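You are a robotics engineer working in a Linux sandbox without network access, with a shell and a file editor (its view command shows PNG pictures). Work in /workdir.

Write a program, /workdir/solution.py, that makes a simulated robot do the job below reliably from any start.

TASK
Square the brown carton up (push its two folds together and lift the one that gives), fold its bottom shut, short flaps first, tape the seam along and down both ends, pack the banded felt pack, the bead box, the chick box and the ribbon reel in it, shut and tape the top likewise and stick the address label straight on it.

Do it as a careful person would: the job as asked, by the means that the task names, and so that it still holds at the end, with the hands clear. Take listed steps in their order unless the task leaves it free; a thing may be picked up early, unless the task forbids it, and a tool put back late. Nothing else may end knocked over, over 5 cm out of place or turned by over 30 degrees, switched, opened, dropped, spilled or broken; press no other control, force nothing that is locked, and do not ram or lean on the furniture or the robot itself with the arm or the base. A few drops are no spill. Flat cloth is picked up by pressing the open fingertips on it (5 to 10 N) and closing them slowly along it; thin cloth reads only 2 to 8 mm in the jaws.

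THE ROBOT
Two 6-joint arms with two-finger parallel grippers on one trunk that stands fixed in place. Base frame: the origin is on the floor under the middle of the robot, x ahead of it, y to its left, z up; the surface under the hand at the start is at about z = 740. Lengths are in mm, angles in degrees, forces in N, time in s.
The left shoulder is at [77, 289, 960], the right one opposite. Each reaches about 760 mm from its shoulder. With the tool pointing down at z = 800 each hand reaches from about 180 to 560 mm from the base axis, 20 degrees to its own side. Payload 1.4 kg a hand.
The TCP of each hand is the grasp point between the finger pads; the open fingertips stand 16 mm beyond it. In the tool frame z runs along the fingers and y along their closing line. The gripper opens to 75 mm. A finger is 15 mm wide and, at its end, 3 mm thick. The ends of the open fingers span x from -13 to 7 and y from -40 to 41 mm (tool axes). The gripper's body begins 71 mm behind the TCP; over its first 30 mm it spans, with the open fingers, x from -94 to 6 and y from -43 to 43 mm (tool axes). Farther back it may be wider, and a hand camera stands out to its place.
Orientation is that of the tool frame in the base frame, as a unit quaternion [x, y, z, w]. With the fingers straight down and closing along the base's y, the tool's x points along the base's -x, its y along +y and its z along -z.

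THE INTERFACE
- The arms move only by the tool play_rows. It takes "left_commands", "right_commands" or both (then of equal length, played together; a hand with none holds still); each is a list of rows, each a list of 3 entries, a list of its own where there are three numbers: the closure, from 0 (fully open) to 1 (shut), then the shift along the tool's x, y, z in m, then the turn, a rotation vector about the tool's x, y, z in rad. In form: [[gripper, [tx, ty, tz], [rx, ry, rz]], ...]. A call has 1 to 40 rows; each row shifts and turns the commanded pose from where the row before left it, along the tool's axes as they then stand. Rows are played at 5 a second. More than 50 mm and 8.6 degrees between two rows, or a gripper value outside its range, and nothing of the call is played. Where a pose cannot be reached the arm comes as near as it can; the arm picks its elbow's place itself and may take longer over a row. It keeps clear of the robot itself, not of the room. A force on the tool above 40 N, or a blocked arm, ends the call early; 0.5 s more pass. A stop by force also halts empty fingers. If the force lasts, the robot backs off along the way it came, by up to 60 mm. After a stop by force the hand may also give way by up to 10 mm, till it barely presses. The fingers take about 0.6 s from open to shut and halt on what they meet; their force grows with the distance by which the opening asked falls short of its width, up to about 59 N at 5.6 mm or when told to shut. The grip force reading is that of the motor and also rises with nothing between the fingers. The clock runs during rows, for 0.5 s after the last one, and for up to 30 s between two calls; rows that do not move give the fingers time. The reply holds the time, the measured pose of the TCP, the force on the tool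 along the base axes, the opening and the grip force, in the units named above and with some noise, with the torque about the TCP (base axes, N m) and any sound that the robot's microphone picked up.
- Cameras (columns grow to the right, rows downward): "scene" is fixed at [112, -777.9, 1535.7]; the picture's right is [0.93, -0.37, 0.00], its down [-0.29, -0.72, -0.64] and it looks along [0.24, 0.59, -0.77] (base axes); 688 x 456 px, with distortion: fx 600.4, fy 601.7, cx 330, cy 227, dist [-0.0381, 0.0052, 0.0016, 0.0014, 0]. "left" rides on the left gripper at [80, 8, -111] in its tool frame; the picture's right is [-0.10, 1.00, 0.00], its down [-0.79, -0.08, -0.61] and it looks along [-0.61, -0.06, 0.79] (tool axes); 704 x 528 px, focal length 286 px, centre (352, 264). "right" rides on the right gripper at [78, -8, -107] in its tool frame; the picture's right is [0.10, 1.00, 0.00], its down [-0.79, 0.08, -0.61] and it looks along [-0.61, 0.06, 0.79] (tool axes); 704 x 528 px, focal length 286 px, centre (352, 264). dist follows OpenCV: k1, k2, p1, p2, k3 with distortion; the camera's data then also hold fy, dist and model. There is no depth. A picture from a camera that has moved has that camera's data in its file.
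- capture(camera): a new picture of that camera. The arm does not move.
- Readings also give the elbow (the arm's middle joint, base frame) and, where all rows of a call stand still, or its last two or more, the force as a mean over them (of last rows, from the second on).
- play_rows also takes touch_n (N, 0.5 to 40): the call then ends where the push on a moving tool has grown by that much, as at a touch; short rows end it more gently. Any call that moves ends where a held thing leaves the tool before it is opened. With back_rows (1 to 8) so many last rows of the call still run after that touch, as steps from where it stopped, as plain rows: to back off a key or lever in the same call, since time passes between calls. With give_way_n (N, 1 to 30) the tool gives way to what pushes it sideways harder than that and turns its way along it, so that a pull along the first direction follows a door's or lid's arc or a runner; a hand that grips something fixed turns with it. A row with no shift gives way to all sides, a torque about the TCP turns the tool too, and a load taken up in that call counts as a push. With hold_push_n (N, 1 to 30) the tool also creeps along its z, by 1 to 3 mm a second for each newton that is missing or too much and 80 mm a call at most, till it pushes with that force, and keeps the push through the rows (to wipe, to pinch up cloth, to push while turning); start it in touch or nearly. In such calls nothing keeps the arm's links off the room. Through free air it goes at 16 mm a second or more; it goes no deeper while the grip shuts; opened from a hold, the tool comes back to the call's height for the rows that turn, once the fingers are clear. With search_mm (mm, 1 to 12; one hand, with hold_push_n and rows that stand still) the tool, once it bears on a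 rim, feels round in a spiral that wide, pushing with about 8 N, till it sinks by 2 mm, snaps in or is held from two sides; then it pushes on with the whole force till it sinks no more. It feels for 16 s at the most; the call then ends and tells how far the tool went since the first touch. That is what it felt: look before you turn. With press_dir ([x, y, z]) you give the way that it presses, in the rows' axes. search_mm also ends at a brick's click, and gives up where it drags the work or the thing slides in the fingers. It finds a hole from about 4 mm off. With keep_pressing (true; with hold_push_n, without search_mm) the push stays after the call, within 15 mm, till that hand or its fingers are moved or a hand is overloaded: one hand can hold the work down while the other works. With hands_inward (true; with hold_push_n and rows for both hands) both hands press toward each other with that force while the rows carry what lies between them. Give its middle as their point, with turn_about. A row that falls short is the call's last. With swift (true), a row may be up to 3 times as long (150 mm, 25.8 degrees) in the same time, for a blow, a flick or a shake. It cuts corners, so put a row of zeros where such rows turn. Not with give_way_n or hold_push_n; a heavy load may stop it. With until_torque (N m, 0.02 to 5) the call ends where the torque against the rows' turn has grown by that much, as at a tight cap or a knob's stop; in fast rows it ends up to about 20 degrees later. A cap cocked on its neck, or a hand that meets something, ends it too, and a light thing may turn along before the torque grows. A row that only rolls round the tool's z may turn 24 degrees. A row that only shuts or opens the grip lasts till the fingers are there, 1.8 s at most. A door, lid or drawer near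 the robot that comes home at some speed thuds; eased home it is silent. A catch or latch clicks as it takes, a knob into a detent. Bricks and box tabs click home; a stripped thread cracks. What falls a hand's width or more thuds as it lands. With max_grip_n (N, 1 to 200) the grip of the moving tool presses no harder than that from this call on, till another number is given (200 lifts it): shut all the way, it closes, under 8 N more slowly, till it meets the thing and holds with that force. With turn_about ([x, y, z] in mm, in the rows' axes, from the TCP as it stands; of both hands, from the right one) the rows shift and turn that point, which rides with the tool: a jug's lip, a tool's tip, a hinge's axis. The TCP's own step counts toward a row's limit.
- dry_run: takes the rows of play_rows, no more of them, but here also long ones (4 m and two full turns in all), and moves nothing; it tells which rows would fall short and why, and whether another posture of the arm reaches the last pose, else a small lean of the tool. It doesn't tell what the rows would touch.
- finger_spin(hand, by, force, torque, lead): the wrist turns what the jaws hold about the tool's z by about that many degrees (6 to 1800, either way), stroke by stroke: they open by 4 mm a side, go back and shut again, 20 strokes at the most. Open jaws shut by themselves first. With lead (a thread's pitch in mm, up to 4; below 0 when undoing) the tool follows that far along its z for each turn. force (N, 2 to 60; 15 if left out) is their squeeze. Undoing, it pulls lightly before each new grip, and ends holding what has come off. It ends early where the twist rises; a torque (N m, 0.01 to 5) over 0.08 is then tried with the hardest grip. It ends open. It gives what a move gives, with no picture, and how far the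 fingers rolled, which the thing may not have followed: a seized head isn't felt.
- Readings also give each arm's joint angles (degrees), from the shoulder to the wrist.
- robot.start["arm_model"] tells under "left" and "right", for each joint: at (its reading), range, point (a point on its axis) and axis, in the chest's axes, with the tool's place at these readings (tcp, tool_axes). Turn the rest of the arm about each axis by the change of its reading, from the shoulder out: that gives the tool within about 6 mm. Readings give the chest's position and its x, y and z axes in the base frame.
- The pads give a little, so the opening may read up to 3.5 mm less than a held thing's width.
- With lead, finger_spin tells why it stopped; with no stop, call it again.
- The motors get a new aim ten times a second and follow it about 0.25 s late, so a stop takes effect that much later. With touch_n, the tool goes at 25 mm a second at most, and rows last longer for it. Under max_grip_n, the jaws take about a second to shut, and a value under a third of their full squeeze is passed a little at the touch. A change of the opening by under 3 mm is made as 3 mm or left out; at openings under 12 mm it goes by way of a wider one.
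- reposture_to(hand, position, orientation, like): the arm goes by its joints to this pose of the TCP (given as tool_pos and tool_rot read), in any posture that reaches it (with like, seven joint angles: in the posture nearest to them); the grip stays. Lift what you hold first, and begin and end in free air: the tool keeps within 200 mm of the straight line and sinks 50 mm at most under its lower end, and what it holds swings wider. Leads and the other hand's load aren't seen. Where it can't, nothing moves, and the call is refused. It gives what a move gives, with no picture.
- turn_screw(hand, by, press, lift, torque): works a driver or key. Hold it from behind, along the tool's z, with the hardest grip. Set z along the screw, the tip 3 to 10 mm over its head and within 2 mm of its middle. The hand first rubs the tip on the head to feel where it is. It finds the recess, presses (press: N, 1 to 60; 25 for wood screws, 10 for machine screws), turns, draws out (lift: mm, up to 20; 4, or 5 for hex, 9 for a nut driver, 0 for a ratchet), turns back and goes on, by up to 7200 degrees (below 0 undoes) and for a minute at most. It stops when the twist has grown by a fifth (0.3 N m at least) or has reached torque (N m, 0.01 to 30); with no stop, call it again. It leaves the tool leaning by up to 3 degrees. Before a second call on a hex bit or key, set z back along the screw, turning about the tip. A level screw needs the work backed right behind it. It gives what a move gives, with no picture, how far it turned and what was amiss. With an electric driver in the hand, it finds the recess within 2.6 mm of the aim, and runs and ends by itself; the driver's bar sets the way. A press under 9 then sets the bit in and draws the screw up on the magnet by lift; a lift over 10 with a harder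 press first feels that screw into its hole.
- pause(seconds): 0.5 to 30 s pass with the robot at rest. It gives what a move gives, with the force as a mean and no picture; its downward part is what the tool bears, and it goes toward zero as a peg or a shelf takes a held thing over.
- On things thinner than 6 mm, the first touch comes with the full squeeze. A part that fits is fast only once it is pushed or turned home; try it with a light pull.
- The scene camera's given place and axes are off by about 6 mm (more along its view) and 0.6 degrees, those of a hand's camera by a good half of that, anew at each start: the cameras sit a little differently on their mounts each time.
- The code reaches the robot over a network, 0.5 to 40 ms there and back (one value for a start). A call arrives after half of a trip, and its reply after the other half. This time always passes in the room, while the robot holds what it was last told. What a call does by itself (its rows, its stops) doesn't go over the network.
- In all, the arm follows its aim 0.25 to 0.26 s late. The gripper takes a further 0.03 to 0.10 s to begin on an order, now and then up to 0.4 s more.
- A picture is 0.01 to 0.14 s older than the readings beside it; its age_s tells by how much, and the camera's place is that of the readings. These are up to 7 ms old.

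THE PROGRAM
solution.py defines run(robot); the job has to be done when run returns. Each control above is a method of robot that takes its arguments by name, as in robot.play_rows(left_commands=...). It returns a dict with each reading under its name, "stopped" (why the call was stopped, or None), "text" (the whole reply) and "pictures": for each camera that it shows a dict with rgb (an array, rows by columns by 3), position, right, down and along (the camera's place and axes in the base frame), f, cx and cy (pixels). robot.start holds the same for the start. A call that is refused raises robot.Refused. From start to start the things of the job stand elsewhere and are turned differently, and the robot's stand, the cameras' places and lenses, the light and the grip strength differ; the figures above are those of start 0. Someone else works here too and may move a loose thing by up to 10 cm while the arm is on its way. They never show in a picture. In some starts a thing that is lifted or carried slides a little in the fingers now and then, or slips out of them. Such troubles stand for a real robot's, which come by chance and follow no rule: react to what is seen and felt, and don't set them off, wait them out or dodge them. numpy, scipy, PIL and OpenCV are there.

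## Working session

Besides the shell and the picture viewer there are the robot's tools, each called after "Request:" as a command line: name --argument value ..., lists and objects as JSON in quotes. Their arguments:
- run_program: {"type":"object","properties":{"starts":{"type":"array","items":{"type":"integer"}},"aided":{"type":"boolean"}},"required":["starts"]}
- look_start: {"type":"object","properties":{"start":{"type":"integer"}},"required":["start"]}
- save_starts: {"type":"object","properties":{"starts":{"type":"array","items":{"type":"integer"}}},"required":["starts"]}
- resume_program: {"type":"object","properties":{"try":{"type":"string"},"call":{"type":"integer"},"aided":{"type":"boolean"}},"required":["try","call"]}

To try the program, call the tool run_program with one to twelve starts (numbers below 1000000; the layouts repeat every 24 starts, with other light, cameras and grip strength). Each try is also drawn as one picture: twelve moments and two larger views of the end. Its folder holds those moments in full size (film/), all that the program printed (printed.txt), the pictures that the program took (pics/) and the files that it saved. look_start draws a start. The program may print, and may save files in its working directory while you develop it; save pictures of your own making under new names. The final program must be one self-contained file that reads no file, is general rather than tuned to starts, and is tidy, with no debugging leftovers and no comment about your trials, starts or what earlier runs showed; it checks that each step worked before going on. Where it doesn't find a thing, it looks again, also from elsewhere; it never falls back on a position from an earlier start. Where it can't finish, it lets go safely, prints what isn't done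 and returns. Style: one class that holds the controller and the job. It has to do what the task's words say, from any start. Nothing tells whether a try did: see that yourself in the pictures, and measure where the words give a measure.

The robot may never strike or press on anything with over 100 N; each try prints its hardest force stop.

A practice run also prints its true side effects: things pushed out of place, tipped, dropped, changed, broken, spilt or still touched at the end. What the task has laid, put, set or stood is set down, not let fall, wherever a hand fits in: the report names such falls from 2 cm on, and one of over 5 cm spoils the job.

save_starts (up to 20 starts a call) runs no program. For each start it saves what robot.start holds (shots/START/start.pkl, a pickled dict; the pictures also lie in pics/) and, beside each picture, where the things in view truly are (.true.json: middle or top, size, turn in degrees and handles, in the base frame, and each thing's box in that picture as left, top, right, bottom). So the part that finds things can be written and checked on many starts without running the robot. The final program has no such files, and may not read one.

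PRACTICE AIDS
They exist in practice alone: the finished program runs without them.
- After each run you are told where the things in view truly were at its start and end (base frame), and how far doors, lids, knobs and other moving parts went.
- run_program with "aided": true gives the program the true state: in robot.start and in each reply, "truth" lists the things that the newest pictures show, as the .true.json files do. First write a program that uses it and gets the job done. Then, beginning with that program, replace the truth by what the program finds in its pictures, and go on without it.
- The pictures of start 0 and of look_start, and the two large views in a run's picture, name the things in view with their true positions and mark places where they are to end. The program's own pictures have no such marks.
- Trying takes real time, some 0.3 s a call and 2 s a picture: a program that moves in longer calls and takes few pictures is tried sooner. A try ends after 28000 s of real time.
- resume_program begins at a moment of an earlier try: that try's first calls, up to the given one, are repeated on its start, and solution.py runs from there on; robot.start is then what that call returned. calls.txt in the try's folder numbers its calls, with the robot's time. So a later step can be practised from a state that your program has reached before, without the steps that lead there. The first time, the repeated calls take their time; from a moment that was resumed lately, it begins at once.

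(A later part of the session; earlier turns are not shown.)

Request:
resume_program --try "039_start1" --call 49 --aided true

```text
start 1: the program ran to its end; ended at 103 s after 16 calls; force stops 0; side effects: post carton left bottom is still touched; post carton right bottom is still touched; picture: runs/040_start1/film.png
truly, at the start (base frame, mm): brown carton middle [433.0, -105.0, 742.0], turned -90.0 degrees; banded felt pack middle [288.0, 242.0, 753.0], turned 80.0 degrees; brown carton inside top [391.0, -105.0, 818.0], turned -90.0 degrees; bead box middle [372.0, 131.0, 754.0], turned 160.0 degrees; chick box middle [629.0, 25.0, 757.0], turned 136.0 degrees; ribbon reel middle [415.0, 279.0, 752.0], turned 103.0 degrees; address label middle [588.0, 155.0, 815.0], turned -90.0 degrees; brown carton left bottom flap middle [351.0, -70.0, 748.0], turned to 0.0 degrees (shut 90.0, open 0.0); brown carton front bottom flap middle [347.0, -105.0, 742.0], turned to 0.0 degrees (shut 90.0, open 0.0); brown carton left wall middle [433.0, -70.0, 748.0], turned to 2.0 degrees (shut 90.0, open 0.0); brown carton back bottom flap middle [347.0, -255.0, 751.0], turned to 0.0 degrees (shut 90.0, open 0.0); brown carton back wall middle [433.0, -255.0, 751.0], turned to 178.0 degrees (shut 90.0, open 0.0); brown carton right bottom flap middle [351.0, -290.0, 744.0], turned to -0.0 degrees (shut 90.0, open 0.0); brown carton left top flap middle [515.0, -70.0, 748.0], turned to 0.0 degrees (shut 90.0, open 0.0); brown carton front top flap middle [519.0, -105.0, 742.0], turned to 0.0 degrees (shut 90.0, open 0.0); brown carton right wall middle [433.0, -290.0, 744.0], turned to 2.0 degrees (shut 90.0, open 0.0)
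truly, at the end (base frame, mm): brown carton middle [384.0, -88.0, 864.0], turned -77.0 degrees; banded felt pack middle [288.0, 242.0, 753.0], turned 80.0 degrees; bead box middle [372.0, 131.0, 754.0], turned 160.0 degrees; chick box middle [629.0, 25.0, 757.0], turned 136.0 degrees; ribbon reel middle [415.0, 279.0, 752.0], turned 103.0 degrees; address label middle [588.0, 155.0, 815.0], turned -90.0 degrees; brown carton left bottom flap middle [434.0, -10.0, 937.0], turned to 40.7 degrees (shut 90.0, open 0.0); brown carton right bottom flap middle [486.0, -196.0, 945.0], turned to 11.7 degrees (shut 90.0, open 0.0); brown carton front bottom flap middle [376.0, -90.0, 949.0], turned to -13.4 degrees (shut 90.0, open 0.0); brown carton right wall middle [485.0, -204.0, 864.0], turned to 71.3 degrees (shut 90.0, open 0.0); brown carton left wall middle [436.0, 14.0, 864.0], turned to 71.3 degrees (shut 90.0, open 0.0); brown carton back bottom flap middle [538.0, -102.0, 950.0], turned to -1.4 degrees (shut 90.0, open 0.0); brown carton right top flap middle [485.0, -204.0, 781.0], turned to -0.0 degrees (shut 90.0, open 0.0); brown carton back wall middle [537.0, -102.0, 864.0], turned to 108.7 degrees (shut 90.0, open 0.0); brown carton left top flap middle [436.0, 14.0, 781.0], turned to 0.0 degrees (shut 90.0, open 0.0); brown carton front top flap middle [383.0, -88.0, 778.0], turned to -0.7 degrees (shut 90.0, open 0.0)
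truly, parts that move: brown carton left bottom flap turns from 90 (shut) to 0 (open) degrees: 0 at the start, 0 to 40.7 on the way, 40.7 at the end; brown carton front bottom flap turns from 90 (shut) to 0 (open) degrees: 0 at the start, -13.4 to 0.4 on the way, -13.4 at the end; brown carton left wall turns from 90 (shut) to 0 (open) degrees: 2 at the start, 2 to 84.9 on the way, 71.3 at the end; brown carton back bottom flap turns from 90 (shut) to 0 (open) degrees: 0 at the start, -1.4 to 0 on the way, -1.4 at the end; brown carton back wall turns from 90 (shut) to 0 (open) degrees: 178 at the start, 95.1 to 178 on the way, 108.7 at the end; brown carton right bottom flap turns from 90 (shut) to 0 (open) degrees: -0 at the start, -0 to 12 on the way, 11.7 at the end; brown carton left top flap turns from 90 (shut) to 0 (open) degrees: 0 at the start, 0 to 0 on the way, 0 at the end; brown carton front top flap turns from 90 (shut) to 0 (open) degrees: 0 at the start, -0.7 to 0.1 on the way, -0.7 at the end
```

```bash
cd /workdir && d=$(./last.sh) && echo $d && cat $d/log.txt && python3 tile.py a 3 .8 $d/s1.png $d/l1.png $d/r1.png $d/s9.png $d/l4.png $d/r4.png
```

```text
/workdir/runs/040_start1
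 49  91.6 BOX [427 -105 864] x [0.06 -1.00 -0.00] z [0.00 0.00 -1.00] rw:85
(array([ 427.42751422, -104.65824167,  864.01142805]), array([[ 0.06130516,  0.99811907,  0.        ],
       [-0.99811907,  0.06130516,  0.        ],
       [ 0.        , -0.        ,  1.        ]])) [('brown carton left bottom flap', [420.0, 7.0, 908.0]), ('brown carton right bottom flap', [434.0, -216.0, 908.0]), ('brown carton front bottom flap', [351.0, -103.0, 912.0]), ('brown carton back bottom flap', [504.0, -107.0, 912.0])]
left [60. 25.  0. 90.  0.] score 22.3 gap 10.7 margin 33.4
left [60. 35.  0. 90.  0.] score 22.3 gap 10.7 margin 34.9
right [ 35.  35.  10. 270.   0.] score 18.7 gap 9.1 margin 12.2
right [ 35.  15.  10. 270.   0.] score 18.7 gap 9.1 margin 12.2
-25.0 ['[3 2 5][0.8 -1.8 -1.9]', '[-2 -4 -2][0.5 0.2 -0.2]'] 51  95.9 BOX [427 -105 864] x [0.06 -1.00 -0.00] z [0.00 0.00 -1.00] rw:85
-8.0 ['[-1 2 4][0.8 -1.7 -1.6]', '[-2 -5 -4][-0.1 0.1 0.7]'] 52  97.0 BOX [427 -105 864] x [0.06 -1.00 -0.00] z [0.00 0.00 -1.00] rw:85
0.0 ['[-0 2 6][0.7 -1.8 -2.0]', '[-1 -5 -4][0.1 -0.1 0.6]'] 56  98.0 BOX [427 -105 864] x [0.06 -1.00 0.00] z [0.00 0.00 -1.00] rw:85
10.0 ['[1 4 7][0.8 -2.7 -2.6]', '[-2 -10 -5][0.2 1.1 0.4]'] 57  98.9 BOX [428 -104 864] x [0.06 -1.00 0.00] z [0.00 -0.00 -1.00] lbf:5 rbf:4 rw:85
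20.0 ['[2 7 9][0.9 -3.7 -3.3]', '[0 -16 -3][0.6 2.3 -0.6]'] 58  99.8 BOX [429 -104 864] x [0.05 -1.00 0.00] z [0.00 -0.00 -1.00] btf:1 lbf:10 rbf:8 rw:85
30.0 ['[2 9 10][1.3 -4.6 -4.1]', '[2 -21 -3][0.6 3.5 -0.9]'] 62 100.8 BOX [430 -103 864] x [0.05 -1.00 0.00] z [0.00 -0.00 -1.00] btf:2 lbf:17 rbf:11 rw:84
45.0 ['[3 10 16][1.6 -5.7 -5.6]', '[1 -26 -4][0.8 4.2 -1.3]'] 63 101.8 BOX [450 -99 864] x [0.21 -0.98 0.00] z [0.00 -0.00 -1.00] bbf:-1 btf:4 fbf:-6 lbf:27 rbf:12 rw:74
70.0 ['[8 11 27][2.1 -6.9 -8.3]', '[-0 -34 -4][1.3 6.4 -2.4]'] 64 103.1 BOX [460 -95 864] x [0.22 -0.97 -0.00] z [-0.00 -0.00 -1.00] bbf:-1 btf:7 fbf:-13 ftf:-1 lbf:41 rbf:12 rw:71
 65 103.1 BOX [460 -95 864] x [0.22 -0.97 -0.00] z [-0.00 -0.00 -1.00] bbf:-1 btf:7 fbf:-13 ftf:-1 lbf:41 rbf:12 rw:71
```

View /workdir/v/a.png

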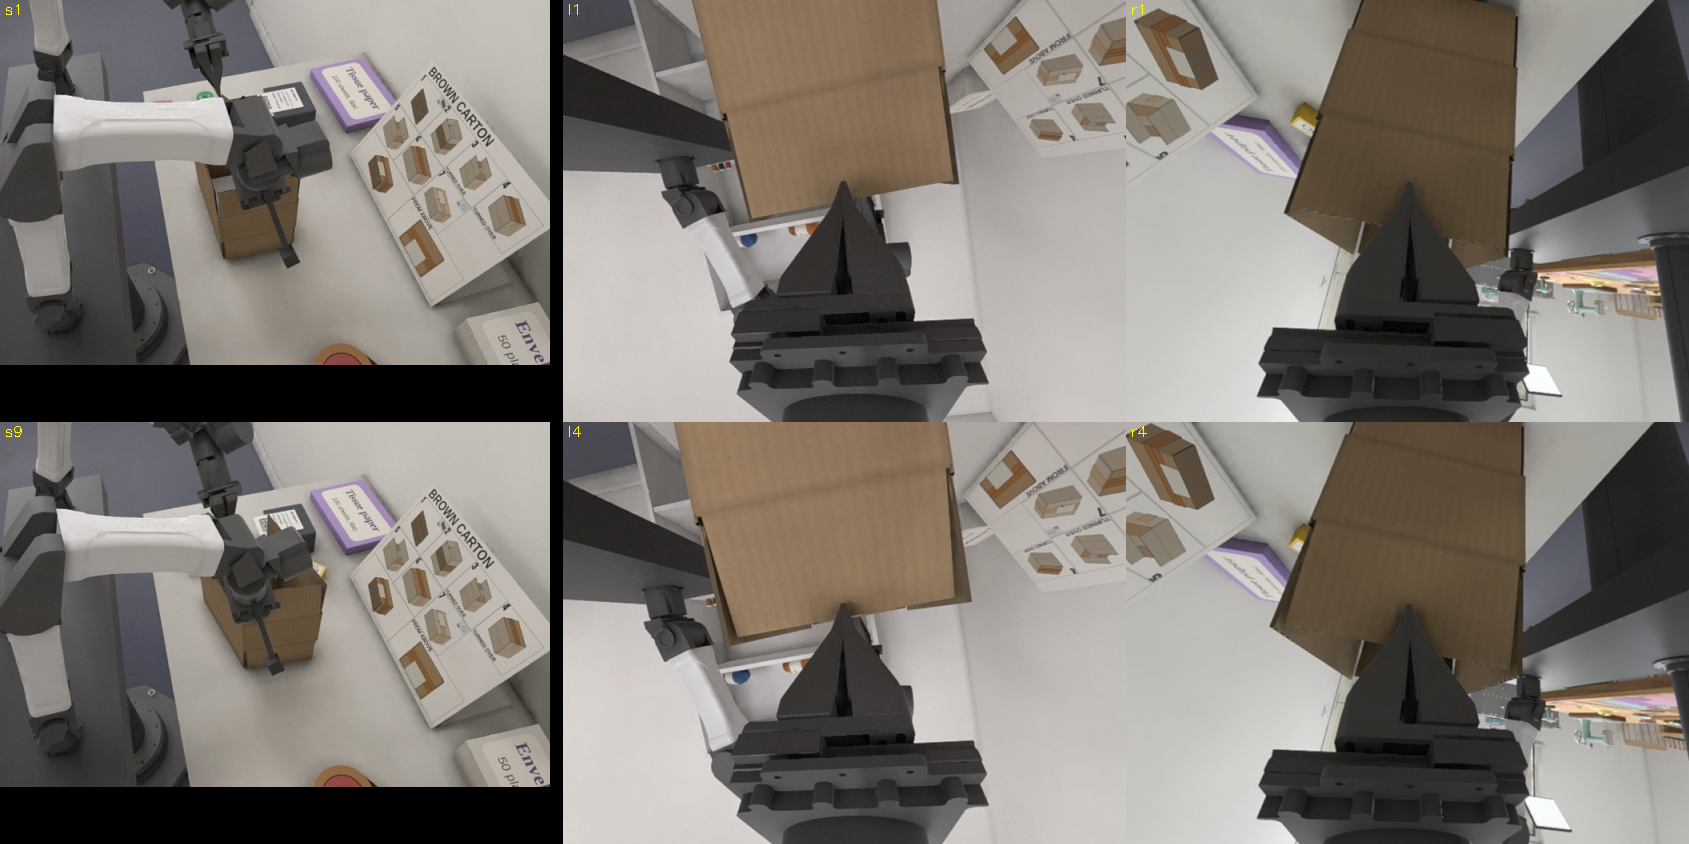

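```bash
cd /workdir && python3 - <<'EOF'
s=open('src/30_control.py').read()
a=s.index("    def clearance("); b=s.index("    def arms_gap(")
s=s[:a]+'''    def clearance(self, hand, q, blocks, opening=None, touching=False):
        """The least gap to the blocks; if the fingertips touch, a smaller gap counts as much near them."""
        centres, radii = self.balls(hand, q, opening)
        gaps = block_gaps(centres, blocks) - radii
        if touching:
            behind = 16 - hand_balls(0)[:, 2]
            fingers = gaps[..., :len(behind)]
            fingers[...] = np.where(behind < 5, 25, fingers * np.maximum(50 / behind, 1))
        return gaps.min(-1)

'''+s[b:]
s=s.replace('''            contact = places[alive, knot] if touching else None
            gap = np.minimum(gap, self.clearance(hand, q[alive, knot], blocks, opening, contact))
''','''            gap = np.minimum(gap, self.clearance(hand, q[alive, knot], blocks, opening, touching))
''').replace('''        places = np.broadcast_to(places, q.shape[:2] + (3,))
''','')
open('src/30_control.py','w').write(s)
s=open('x.py').read()
a=s.index("TIP=A(0,0,14)")
s=s[:a]+'''TIP=A(-.5,0,16)
def stand_off(R,n,w=0): return times(np.abs(apply(np.swapaxes(R,-1,-2),n))@A(7.5,3+w/2,0),n)
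def flap_normal(box,name,deg): return times(cos(deg),hinge(box,name)[1])+times(sin(deg),Z)
def short_options(g,hand,box,degs,rs,others):
    h,out,_=hinge(box,hand); side=np.cross(Z,out)
    t0,t1,lean,roll=combinations((30,45,60,75),(20,35,50),(-40,-30,-20,-10,0,10,20,30,40),range(0,360,15))
    share=np.clip(degs/110,0,1); tilt=t0+(t1-t0)*share
    z=times(cos(lean),-times(cos(tilt),Z)-times(sin(tilt),out))+times(sin(lean),side); R=frame(z,times(cos(roll),side)+times(sin(roll),np.cross(z,side)))
    N=flap_normal(box,hand,degs); P=flap_point(box,hand,degs,rs)+stand_off(R,N)
    scenes=[g.surroundings()+carton_blocks(box,{**others,'left':max(d,0),'right':max(d,0)}) for d in degs]
    return g.options(hand,P,R,TIP,0,scenes,dislike=np.abs(lean)/20),np.hstack([t0,t1,lean,roll])
'''
open('x.py','w').write(s)
EOF
cat > solution.py <<'EOF'
import sys; sys.path.insert(0,'/workdir')
from x import *
@guarded
def run(robot):
    g=Dev(robot,CAL1,at=(39,49) if robot else 1); g.true_things()
    box=upright(*g.show()) if robot else (A(427,-105,864),frame(Z,A(.06,-1,0)))
    degs=A(-25,-5,10,20,30,45,60,75,90,110); rs=A(62,62,62,62,62,62,60,60,58,58); F=A(0,0,3,4,4,4,4,4,4,4)
    o={h:short_options(g,h,box,degs,rs,{}) for h in SIDE}
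    for h in SIDE:
        for b in o[h][0][:2]: print(h,o[h][1][b['index']],'score %.1f gap %.1f margin %.1f'%(b['score'],b['gap'],b['margin']))
    b=g.best_pair(o['left'][0],o['right'][0],'fold')
    g.travel({h:b[h]['q'][0] for h in SIDE},{h:0 for h in SIDE},g.surroundings()+carton_blocks(box,{}))
    sag={h:b[h]['q'][0]-g.angles(h) for h in SIDE}
    for k,f in [(k,F[k]) for k in range(1,10)]+[(8,0),(7,0),(6,0),(5,0),(3,0)]:
        g.play({h:[g.loaded(h,b[h]['q'][k],-f*flap_normal(box,h,degs[k]),TIP)+.7*sag[h]] for h in SIDE},mm=8); print(degs[k],*[f0(g.pose(h,None,TIP)[0]-g.pose(h,b[h]['q'][k],TIP)[0])+f1(g.push(h,TIP)) for h in SIDE],end=''); c,B=g.show()
        if k in(9,): g.snap('scene','s%d'%k); g.snap('left','l%d'%k); g.snap('right','r%d'%k)
        if robot and (np.linalg.norm(c-box[0])>25 or abs(B[0,0]-.06)>.2): break
    g.show('s0'); g.snap('left','l0'); g.snap('right','r0')
EOF
./fk.sh 30 | grep -E -i "error|!!|Trace|score"
```

```text
left [60. 35.  0. 90.] score 26.5 gap 25.0 margin 34.3
left [75. 35.  0. 90.] score 26.1 gap 25.0 margin 20.8
right [ 45.  35.  10. 120.] score 23.5 gap 20.4 margin 9.4
right [ 45.  20.  10. 120.] score 23.4 gap 19.7 margin 9.4
```

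Request:
resume_program --try "039_start1" --call 49 --aided true

```text
start 1: the program ran to its end; ended at 110 s after 21 calls; force stops 0; side effects: none; picture: runs/041_start1/film.png
truly, at the start (base frame, mm): brown carton middle [433.0, -105.0, 742.0], turned -90.0 degrees; banded felt pack middle [288.0, 242.0, 753.0], turned 80.0 degrees; brown carton inside top [391.0, -105.0, 818.0], turned -90.0 degrees; bead box middle [372.0, 131.0, 754.0], turned 160.0 degrees; chick box middle [629.0, 25.0, 757.0], turned 136.0 degrees; ribbon reel middle [415.0, 279.0, 752.0], turned 103.0 degrees; address label middle [588.0, 155.0, 815.0], turned -90.0 degrees; brown carton left bottom flap middle [351.0, -70.0, 748.0], turned to 0.0 degrees (shut 90.0, open 0.0); brown carton front bottom flap middle [347.0, -105.0, 742.0], turned to 0.0 degrees (shut 90.0, open 0.0); brown carton left wall middle [433.0, -70.0, 748.0], turned to 2.0 degrees (shut 90.0, open 0.0); brown carton back bottom flap middle [347.0, -255.0, 751.0], turned to 0.0 degrees (shut 90.0, open 0.0); brown carton back wall middle [433.0, -255.0, 751.0], turned to 178.0 degrees (shut 90.0, open 0.0); brown carton right bottom flap middle [351.0, -290.0, 744.0], turned to -0.0 degrees (shut 90.0, open 0.0); brown carton left top flap middle [515.0, -70.0, 748.0], turned to 0.0 degrees (shut 90.0, open 0.0); brown carton front top flap middle [519.0, -105.0, 742.0], turned to 0.0 degrees (shut 90.0, open 0.0); brown carton right wall middle [433.0, -290.0, 744.0], turned to 2.0 degrees (shut 90.0, open 0.0)
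truly, at the end (base frame, mm): brown carton middle [355.0, -100.0, 864.0], turned -88.0 degrees; banded felt pack middle [288.0, 242.0, 753.0], turned 80.0 degrees; ribbon reel middle [415.0, 279.0, 752.0], turned 103.0 degrees; address label middle [588.0, 155.0, 815.0], turned -90.0 degrees; brown carton left bottom flap middle [427.0, -17.0, 933.0], turned to 50.1 degrees (shut 90.0, open 0.0); brown carton right bottom flap middle [436.0, -180.0, 930.0], turned to 55.0 degrees (shut 90.0, open 0.0); brown carton right wall middle [436.0, -212.0, 864.0], turned to 87.4 degrees (shut 90.0, open 0.0); brown carton left wall middle [427.0, 12.0, 864.0], turned to 87.4 degrees (shut 90.0, open 0.0); brown carton front bottom flap middle [354.0, -100.0, 950.0], turned to -1.5 degrees (shut 90.0, open 0.0); brown carton back bottom flap middle [509.0, -100.0, 950.0], turned to -1.5 degrees (shut 90.0, open 0.0); brown carton back wall middle [508.0, -100.0, 864.0], turned to 92.6 degrees (shut 90.0, open 0.0); brown carton right top flap middle [436.0, -212.0, 782.0], turned to -0.0 degrees (shut 90.0, open 0.0); brown carton left top flap middle [427.0, 12.0, 782.0], turned to 0.0 degrees (shut 90.0, open 0.0); brown carton front top flap middle [355.0, -100.0, 778.0], turned to 0.1 degrees (shut 90.0, open 0.0); brown carton back top flap middle [507.0, -100.0, 778.0], turned to 1.3 degrees (shut 90.0, open 0.0); label feeder middle [614.0, 155.0, 777.0], turned -90.0 degrees
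truly, parts that move: brown carton left bottom flap turns from 90 (shut) to 0 (open) degrees: 0 at the start, 0 to 98.6 on the way, 50.1 at the end; brown carton front bottom flap turns from 90 (shut) to 0 (open) degrees: 0 at the start, -4 to 0.4 on the way, -1.5 at the end; brown carton left wall turns from 90 (shut) to 0 (open) degrees: 2 at the start, 2 to 87.5 on the way, 87.4 at the end; brown carton back bottom flap turns from 90 (shut) to 0 (open) degrees: 0 at the start, -4.3 to 0 on the way, -1.5 at the end; brown carton back wall turns from 90 (shut) to 0 (open) degrees: 178 at the start, 92.5 to 178 on the way, 92.6 at the end; brown carton right bottom flap turns from 90 (shut) to 0 (open) degrees: -0 at the start, -0 to 106.9 on the way, 55 at the end; brown carton left top flap turns from 90 (shut) to 0 (open) degrees: 0 at the start, 0 to 0 on the way, 0 at the end; brown carton front top flap turns from 90 (shut) to 0 (open) degrees: 0 at the start, 0 to 0.1 on the way, 0.1 at the end
```

```bash
cd /workdir && d=$(./last.sh) && echo $d && cat $d/log.txt && python3 tile.py a 3 .7 $d/s9.png $d/l9.png $d/r9.png $d/s0.png $d/l0.png $d/r0.png
```

```text
/workdir/runs/041_start1
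 49  91.6 BOX [427 -105 864] x [0.06 -1.00 -0.00] z [0.00 0.00 -1.00] rw:85
left [60. 35.  0. 90.] score 26.5 gap 25.0 margin 34.3
left [75. 35.  0. 90.] score 26.1 gap 25.0 margin 20.8
right [ 45.  35.  10. 120.] score 23.5 gap 20.4 margin 9.3
right [ 45.  20.  10. 120.] score 23.4 gap 19.7 margin 9.3
-5.0 [-2 2 4][0.8 -2.6 -2.5] [-1 -1 -2][0.5 0.5 0.4] 51  95.8 BOX [427 -105 864] x [0.06 -1.00 -0.00] z [0.00 0.00 -1.00] rw:85
10.0 [0 -3 3][0.2 -3.1 -2.1] [-5 5 -0][0.2 2.0 -0.1] 52  97.1 BOX [428 -102 864] x [0.07 -1.00 0.00] z [0.00 -0.00 -1.00] lbf:10 rbf:9 rw:83
20.0 [-1 -1 3][0.6 -4.6 -3.1] [-6 1 -1][0.3 3.7 -1.0] 53  98.0 BOX [429 -101 864] x [0.07 -1.00 -0.00] z [0.00 0.00 -1.00] lbf:18 rbf:16 rw:83
30.0 [-2 -1 3][0.9 -4.7 -3.9] [-6 -2 -2][0.4 4.1 -1.6] 54  98.9 BOX [429 -101 864] x [0.07 -1.00 -0.00] z [0.00 0.00 -1.00] fbf:-1 lbf:28 rbf:24 rw:83
45.0 [-3 -1 5][1.3 -4.6 -5.3] [-4 -2 -1][0.6 3.8 -2.9] 55 100.1 BOX [429 -101 864] x [0.07 -1.00 -0.00] z [0.00 0.00 -1.00] bbf:-3 fbf:-3 lbf:39 rbf:39 rw:83
60.0 [-2 -1 9][1.2 -4.0 -7.0] [-2 -3 4][0.7 3.5 -5.2] 56 101.2 BOX [431 -101 864] x [0.06 -1.00 -0.00] z [0.00 0.00 -1.00] bbf:-4 fbf:-4 lbf:48 rbf:50 rw:83
75.0 [1 -1 12][0.9 -3.2 -8.0] [-2 -4 9][1.6 4.0 -7.8] 57 102.2 BOX [432 -101 864] x [0.06 -1.00 -0.00] z [-0.00 -0.00 -1.00] bbf:-4 fbf:-4 lbf:59 rbf:60 rw:85
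90.0 [4 -4 10][0.2 -0.9 -6.9] [-3 0 9][1.3 1.8 -7.2] 58 103.1 BOX [432 -100 864] x [0.04 -1.00 -0.00] z [0.00 0.00 -1.00] bbf:-2 fbf:-2 lbf:74 rbf:77 rw:87
110.0 [4 -2 3][-0.2 0.9 -5.2] [-2 -3 2][0.6 -0.2 -4.9] 59 104.2 BOX [432 -100 864] x [0.04 -1.00 -0.00] z [0.00 0.00 -1.00] bbf:-2 fbf:-2 lbf:99 rbf:107 rw:88
90.0 [4 -3 6][0.1 -1.3 -2.2] [-3 2 1][0.1 0.3 0.1] 63 106.0 BOX [432 -100 864] x [0.04 -1.00 -0.00] z [0.00 0.00 -1.00] bbf:-2 fbf:-2 lbf:79 rbf:87 rw:87
75.0 [4 0 3][-0.2 -1.2 -1.6] [-2 -0 -2][-0.2 0.2 0.9] 64 106.9 BOX [432 -100 864] x [0.04 -1.00 -0.00] z [0.00 0.00 -1.00] bbf:-2 fbf:-2 lbf:68 rbf:74 rw:87
60.0 [3 -0 1][-0.2 -0.9 -1.0] [-3 1 -4][-0.2 -0.2 1.7] 65 107.8 BOX [432 -100 864] x [0.04 -1.00 0.00] z [0.00 -0.00 -1.00] bbf:-2 fbf:-2 lbf:57 rbf:61 rw:87
45.0 [2 -1 0][0.1 -1.1 -0.9] [-3 0 -4][-0.1 -0.1 1.5] 66 108.7 BOX [432 -100 864] x [0.04 -1.00 0.00] z [0.00 -0.00 -1.00] bbf:-2 fbf:-2 lbf:50 rbf:55 rw:87
20.0 [1 -0 -0][0.2 -1.2 -0.9] [-2 1 -0][-0.1 0.4 0.5] 67 110.1 BOX [432 -100 864] x [0.04 -1.00 0.00] z [0.00 -0.00 -1.00] bbf:-2 fbf:-2 lbf:50 rbf:55 rw:87
 68 110.1 BOX [432 -100 864] x [0.04 -1.00 0.00] z [0.00 -0.00 -1.00] bbf:-2 btf:1 fbf:-2 lbf:50 rbf:55 rw:87
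```

View /workdir/v/a.png

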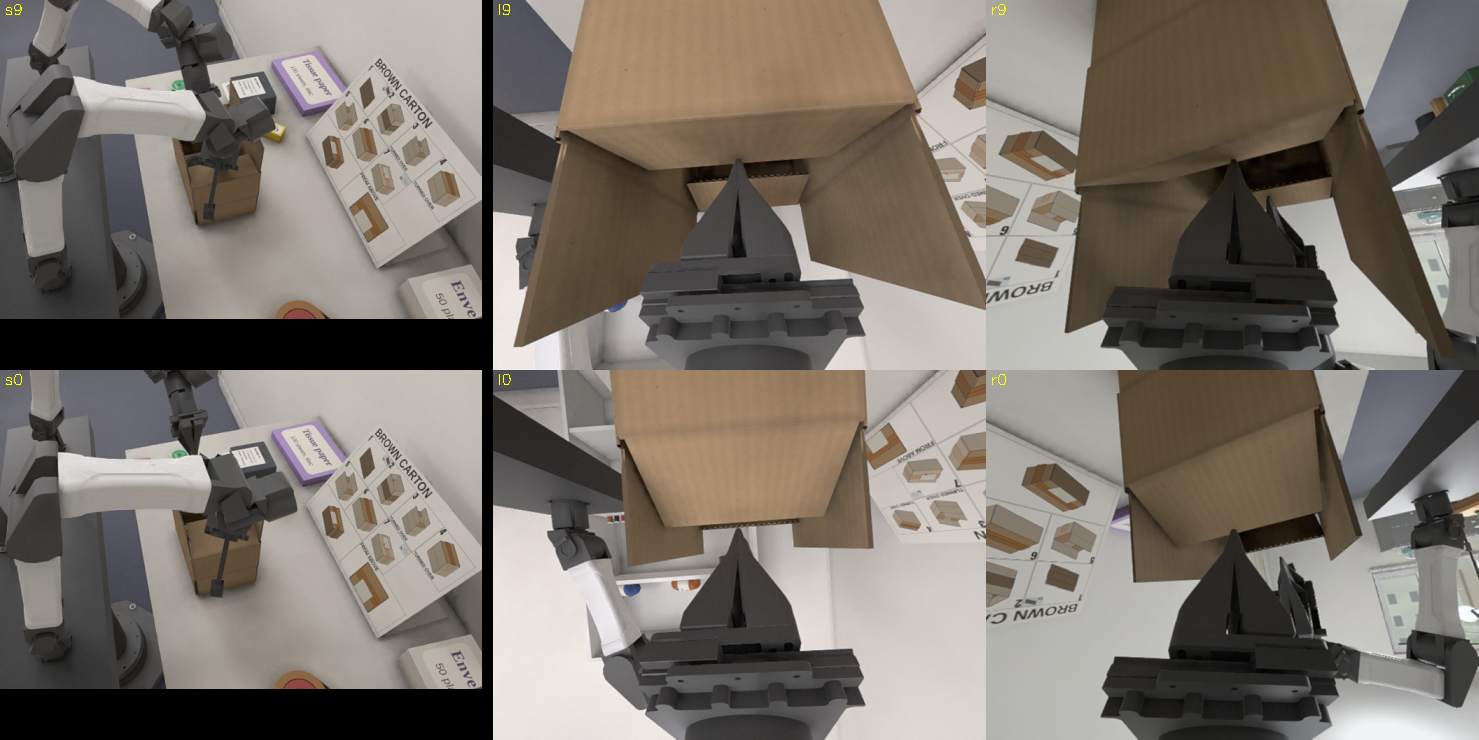

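```bash
cd /workdir
python3 - <<'EOF'
s=open('x.py').read()
a=s.index("def short_options")
s=s[:a]+'''def fold_options(g,hand,box,name,pair,degs,rs,others,leans):
    h,out,_=hinge(box,name); side=np.cross(Z,out)
    t0,t1,lean,roll=combinations((15,30,45,60,75),(0,15,30,45),leans,range(0,360,15))
    share=np.clip(degs/degs.max(),0,1); tilt=t0+(t1-t0)*share
    z=times(cos(lean),-times(cos(tilt),Z)-times(sin(tilt),out))+times(sin(lean),side); R=frame(z,times(cos(roll),np.cross(Z,out) if 0 else np.cross(z,np.cross(side,z)))+times(sin(roll),np.cross(z,side)))
    N=flap_normal(box,name,degs); P=flap_point(box,name,degs,rs)+stand_off(R,N)
    scenes=[g.surroundings()+carton_blocks(box,{**others,**{n:max(d,0) for n in pair}}) for d in degs]
    return g.options(hand,P,R,TIP,0,scenes,dislike=np.abs(lean)/40,keep=60),np.hstack([t0,t1,lean,roll])
def fold(g,box,names,degs,rs,F,others,leans,back,mock=False,fine=True):
    o={h:fold_options(g,h,box,names[h],names.values(),degs,rs,others,leans) for h in SIDE}
    b=g.best_pair(o['left'][0],o['right'][0],'fold')
    for h in SIDE: print(h,o[h][1][b[h]['index']],'score %.1f gap %.1f margin %.1f'%(b[h]['score'],b[h]['gap'],b[h]['margin']))
    g.travel({h:b[h]['q'][0] for h in SIDE},{h:0 for h in SIDE},g.surroundings()+carton_blocks(box,others))
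    sag={h:b[h]['q'][0]-g.angles(h) for h in SIDE}; n=len(degs)
    for ks in ([[(k,F[k])] for k in range(1,n)] if fine else [[(k,F[k]) for k in range(1,n)]])+[[(k,0) for k in range(n-2,back-1,-1)]]:
        g.play({h:[g.loaded(h,b[h]['q'][k],-f*flap_normal(box,names[h],degs[k]),TIP)+.7*sag[h] for k,f in ks] for h in SIDE},mm=8); k=ks[-1][0]
        print(degs[k],*[f0(g.pose(h,None,TIP)[0]-g.pose(h,b[h]['q'][k],TIP)[0])+f1(g.push(h,TIP)) for h in SIDE],end=''); c,B=g.show()
        if not mock and (np.linalg.norm(c-box[0])>25 or abs(B[:,0]@box[1][:,1])>.2): return False
    return True
'''
open('x.py','w').write(s)
EOF
cat > solution.py <<'EOF'
import sys; sys.path.insert(0,'/workdir')
from x import *
@guarded
def run(robot):
    g=Dev(robot,CAL1,at=(39,49) if robot else 1); g.true_things()
    box=upright(*g.show()) if robot else (A(427,-105,864),frame(Z,A(.06,-1,0)))
    degs=A(-25,-5,10,25,45,65,90,110,125,140); rs=A(62,62,62,62,62,60,58,56,54,52); F=A(0,0,3,4,4,4,4,4,4,4)
    fold(g,box,{'left':'left','right':'right'},degs,rs,F,{},range(-40,41,10),4,robot is None,False)
    if robot: box=upright(*g.show('s0'))
    degs=A(-25,-5,5,12,25,45,65,80,90); rs=A(62,62,62,62,62,60,56,52,50); F=A(0,0,2,4,6,6,7,7,8)
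    fold(g,box,{'left':'far','right':'near'},degs,rs,F,{'left':70,'right':70},range(-75,76,15),4,robot is None)
    g.show('s1'); g.snap('left','l0'); g.snap('right','r0')
EOF
./fk.sh 40 | grep -E -i "error|!!|Trace|score|Trouble"
```

```text
left [60. 30.  0. 90.] score 19.7 gap 8.5 margin 34.3
right [45. 30. 10. 90.] score 17.8 gap 8.3 margin 11.8
ValueError: cannot reshape array of size 0 into shape (0,62,3,newaxis)
```

```bash
cd /workdir && python3 - <<'EOF'
s=open('src/10_geometry.py').read()
s=s.replace("reshape(*local.shape[:-1], 3, -1)","reshape(*local.shape[:-1], 3, len(half))")
open('src/10_geometry.py','w').write(s)
EOF
cat > /tmp/t.py <<'EOF'
import sys; sys.path.insert(0,'/workdir')
from x import *
g=Dev(None); g.true_things()
for c,az in((A(427,-105,864),-90),(A(380,-105,864),-90),(A(380,-105,864),-70),(A(380,-105,864),-110),(A(427,-105,788),-90),(A(380,-105,788),-90)):
  box=(c,frame(Z,heading(az))); print(c,az)
  degs=A(-25,-5,5,12,25,45,65,80,90); rs=A(62,62,62,62,62,60,56,52,50)
  for h in SIDE:
    for n in('far','near'):
        o,p=fold_options(g,h,box,n,('far','near'),degs,rs,{'left':70,'right':70},range(-75,76,15))
        print('  ',h,n,len(o),*[(f0(p[b['index']]),'%.0f %.0f %.0f'%(b['score'],b['gap'],b['margin'])) for b in o[:2]])
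EOF
python3 /tmp/t.py
```

```text
[ 427. -105.  864.] -90
   left far 0
   left near 60 ('[60 45 0 90]', '26 24 32') ('[60 45 0 60]', '26 24 29')
   right far 0
   right near 60 ('[75 30 0 60]', '26 25 25') ('[75 45 0 60]', '26 25 25')
[ 380. -105.  864.] -90
   left far 0
   left near 60 ('[60 45 0 90]', '26 24 30') ('[60 45 0 120]', '26 24 29')
   right far 0
   right near 60 ('[60 45 0 90]', '26 24 34') ('[60 45 0 120]', '26 24 34')
[ 380. -105.  864.] -70
   left far 48 ('[15 0 -45 330]', '15 7 9') ('[15 0 -45 315]', '14 6 9')
   left near 60 ('[60 0 15 255]', '26 23 25') ('[60 15 15 105]', '26 24 23')
   right far 0
   right near 60 ('[60 15 15 120]', '26 25 27') ('[60 45 0 60]', '26 24 24')
[ 380. -105.  864.] -110
   left far 0
   left near 60 ('[75 30 0 135]', '26 25 30') ('[60 45 0 90]', '26 24 43')
   right far 40 ('[15 0 45 210]', '16 7 20') ('[15 0 45 225]', '15 6 19')
   right near 60 ('[60 0 -15 345]', '26 25 28') ('[60 0 -15 330]', '26 25 28')
[ 427. -105.  788.] -90
   left far 0
   left near 60 ('[60 45 15 150]', '26 25 40') ('[60 15 15 195]', '26 25 36')
   right far 0
   right near 60 ('[45 15 -15 345]', '26 25 24') ('[45 0 -15 345]', '26 25 24')
[ 380. -105.  788.] -90
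   left far 0
   left near 60 ('[45 0 15 195]', '26 25 27') ('[45 15 15 195]', '26 25 42')
   right far 10 ('[15 15 45 195]', '10 4 6') ('[15 0 45 210]', '9 7 2')
   right near 60 ('[45 0 -15 345]', '26 25 22') ('[45 15 -15 345]', '26 25 22')
```

```bash
cd /workdir && cat > /tmp/t.py <<'EOF'
import sys; sys.path.insert(0,'/workdir')
from x import *
g=Dev(None); t0=time.time()
S=A(-150,-125.5,-125.5,-113,0,113,125.5,125.5,128,150); H=A(-55,-55,0,12,12,12,0,-55,-55,-65); T=A(-8,-8,-8,-15,-30,-50,-50,-50,-28,-28)
Hm=frame(A(sin(15),0,-cos(15)),X); P=A(-178,32,-7)
for D in(110,120,130,140):
 for cx in(340,390,440,490):
  line=''
  for cy in(-40,-100,-160):
    line+=' | %d '%cy
    for cz in(864,788):
      box=(A(cx,cy,cz),frame(Z,heading(D+180)))
      d1=A(-20,10,45,90,135); r1=A(62,62,62,58,52); d2=A(-20,5,45,90); r2=A(62,62,60,50)
      o1=fold_options(g,'right',box,'right',('left','right'),d1,r1,{},range(-15,61,15) if 0 else range(-60,61,15))[0]
      o2=fold_options(g,'left',box,'far',('far','near'),d2,r2,{'left':70,'right':70},range(-60,61,15))[0]
      G=gunG(heading(D),T); O=A(cx,cy,cz+51)+times(S,heading(D))+times(H,Z); m=g.solve('right',O+apply(G,P),G@Hm)[1].min()
      line+=' %2.0f %2.0f t%3.0f;'%(o1[0]['score'] if o1 else 0,o2[0]['score'] if o2 else 0,m)
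  print(D,cx,line)
print(time.time()-t0)
EOF
python3 /tmp/t.py
```

```text
110 340  | -40  24 22 t 14; 24 24 t 14; | -100  23 21 t 15; 24 23 t 14; | -160  22 17 t 15; 24 22 t 14;
110 390  | -40  23 16 t 19; 24 20 t 19; | -100  23 14 t 20; 24 19 t 20; | -160  22 10 t 22; 24 14 t 22;
110 440  | -40  22  9 t 24; 24 14 t 24; | -100  22  8 t 26; 24 10 t 26; | -160  15  2 t 28; 23  8 t 28;
110 490  | -40  12  0 t 24; 23  6 t 29; | -100  13  0 t 31; 23  0 t 31; | -160  10  0 t 34; 22  0 t 34;
120 340  | -40  23 24 t 19; 24 24 t 19; | -100  22 23 t 19; 24 24 t 19; | -160  18 23 t 19; 23 23 t 19;
120 390  | -40  22 22 t 25; 24 24 t 25; | -100  19 22 t 26; 23 23 t 26; | -160  14 21 t 27; 23 22 t 27;
120 440  | -40  13 15 t 30; 23 20 t 30; | -100  13 13 t 32; 22 19 t 32; | -160  12 10 t 35; 21 14 t 33;
120 490  | -40   0  9 t 36; 13 13 t 36; | -100   0  8 t 39; 14 10 t 39; | -160   0  0 t 42; 14  8 t 36;
130 340  | -40  21 25 t 24; 23 25 t 24; | -100  15 25 t 24; 23 25 t 24; | -160  14 24 t 23; 22 25 t 18;
130 390  | -40  14 24 t 31; 22 25 t 31; | -100  14 23 t 32; 22 24 t 30; | -160  12 23 t 32; 19 23 t 20;
130 440  | -40   0 23 t 38; 14 23 t 38; | -100   0 22 t 39; 14 23 t 35; | -160   0 22 t 34; 14 22 t 23;
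130 490  | -40   0 15 t 44;  0 20 t 42; | -100   0 13 t 47;  5 18 t 34; | -160   0 11 t 37;  5 13 t 27;
140 340  | -40  14 25 t 30; 22 26 t 30; | -100  14 25 t 29; 22 26 t 20; | -160  12 25 t 24; 18 26 t 10;
140 390  | -40   6 25 t 38; 15 26 t 34; | -100   6 25 t 33; 15 25 t 22; | -160   0 25 t 21; 14 25 t 11;
140 440  | -40   0 23 t 46; 10 25 t 33; | -100   0 24 t 34; 13 24 t 25; | -160   0 23 t 22; 11 24 t 14;
140 490  | -40   0 23 t 49;  0 23 t 33; | -100   0 22 t 36;  0 23 t 26; | -160   0 22 t 25;  0 23 t 18;
12.052839517593384
```

```bash
cd /workdir
cat >> x.py <<'EOF'
def slide(g,box,goal,F=5,angles={}):
    (c0,B0),(c1,B1)=box,goal; a=arctan(B0[:,1]@B1[:,0],B0[:,0]@B1[:,0]); ss=A(0,0,.5,1,1); gap=A(25,0,0,0,25); o={}; NN={}
    boxes=[(c0+(c1-c0)*s,turn(Z,a*s)@B0) for s in ss]
    for h in SIDE:
        N=np.array([hinge(b,h)[1] for b in boxes]); side=np.cross(Z,N); tilt,lean,roll=combinations((30,45,60),range(-45,46,15),range(0,360,15))
        z=times(cos(lean),-times(cos(tilt),Z)-times(sin(tilt),N))+times(sin(lean),side); R=frame(z,times(cos(roll),np.cross(z,np.cross(side,z)))+times(sin(roll),np.cross(z,side)))
        P=np.array([b[0] for b in boxes])+times(113.5+gap,N)+stand_off(R,N); NN[h]=N
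        o[h]=g.options(h,P,R,TIP,0,[g.surroundings()+carton_blocks(b,angles) for b in boxes])
    b=g.best_pair(o['left'],o['right'],'slide')
    for h in SIDE: print(h,'score %.1f gap %.1f margin %.1f'%(b[h]['score'],b[h]['gap'],b[h]['margin']))
    g.travel({h:b[h]['q'][0] for h in SIDE},{h:0 for h in SIDE},g.surroundings()+carton_blocks(box,angles))
    for ks in([(1,0),(1,F)],[(2,F),(3,F)],[(3,0),(4,0)]):
        g.play({h:[g.loaded(h,b[h]['q'][k],-f*NN[h][k],TIP) for k,f in ks] for h in SIDE},mm=8); g.show()
EOF
cat > solution.py <<'EOF'
import sys; sys.path.insert(0,'/workdir')
from x import *
@guarded
def run(robot):
    g=Dev(robot,CAL1,at=(39,49) if robot else 1); g.true_things()
    box=upright(*g.show()) if robot else (A(427,-105,864),frame(Z,A(.06,-1,0)))
    goal=(A(390,-90,864),frame(Z,heading(300))); slide(g,box,goal)
    box=upright(*g.show('s0')) if robot else goal
    degs=A(-25,-5,10,25,45,65,90,110,125,140); rs=A(62,62,62,62,62,60,58,56,54,52); F=A(0,0,3,4,4,4,4,4,4,4)
    if not fold(g,box,{'left':'left','right':'right'},degs,rs,F,{},range(-60,61,15),4,robot is None,False): return
    if robot: box=upright(*g.show('s1'))
    degs=A(-25,-5,5,12,25,45,65,80,90); rs=A(62,62,62,62,62,60,56,52,50); F=A(0,0,2,4,6,6,7,7,8)
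    fold(g,box,{'left':'far','right':'near'},degs,rs,F,{'left':70,'right':70},range(-60,61,15),4,robot is None)
    g.show('s2'); g.snap('left','l0'); g.snap('right','r0')
EOF
./fk.sh 40 | grep -E -i "error|!!|Trace|score|Trouble"
```

```text
left score 26.1 gap 24.2 margin 22.9
right score 26.5 gap 25.0 margin 28.9
Traceback (most recent call last):
dev.Trouble: the hands find no way to fold
```

```bash
cd /workdir && cat > /tmp/t.py <<'EOF'
import sys; sys.path.insert(0,'/workdir')
from x import *
g=Dev(None,CAL1); g.true_things(); print(g.blocks.keys())
box=(A(390,-90,864),frame(Z,heading(300)))
degs=A(-25,-5,10,25,45,65,90,110,125,140); rs=A(62,62,62,62,62,60,58,56,54,52)
for n in(10,9,8):
  o={h:fold_options(g,h,box,h,('left','right'),degs[:n],rs[:n],{},range(-60,61,15)) for h in SIDE}
  for h in SIDE: print(h,len(o[h][0]),*[(f0(o[h][1][b['index']]),'%.0f %.0f %.0f'%(b['score'],b['gap'],b['margin'])) for b in o[h][0][:3]])
  if o['right'][0]: print(f0(g.arms_gap('left',o['left'][0][0]['q'],o['right'][0][0]['q'],0,0)))
EOF
python3 /tmp/t.py
```

```text
dict_keys(['table', 'stand', 'banded felt pack', 'bead box', 'chick box', 'ribbon reel', 'feeder'])
left 60 ('[60 15 0 90]', '26 20 35') ('[75 15 0 90]', '25 20 20') ('[45 15 0 90]', '25 17 35')
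right 0
left 60 ('[60 15 0 90]', '26 25 32') ('[75 15 0 90]', '26 25 20') ('[60 30 0 90]', '26 20 35')
right 15 ('[15 30 15 150]', '10 4 5') ('[15 0 30 165]', '9 0 29') ('[15 0 15 255]', '9 3 6')
[252 209 171 131 84 55 38 38 45]
left 60 ('[60 30 0 90]', '26 25 35') ('[60 15 0 90]', '26 25 28') ('[75 30 0 90]', '26 25 20')
right 53 ('[15 15 15 225]', '17 13 2') ('[30 0 30 180]', '16 6 20') ('[15 0 30 195]', '16 6 28')
[257 218 181 143 101 76 59 55]
```

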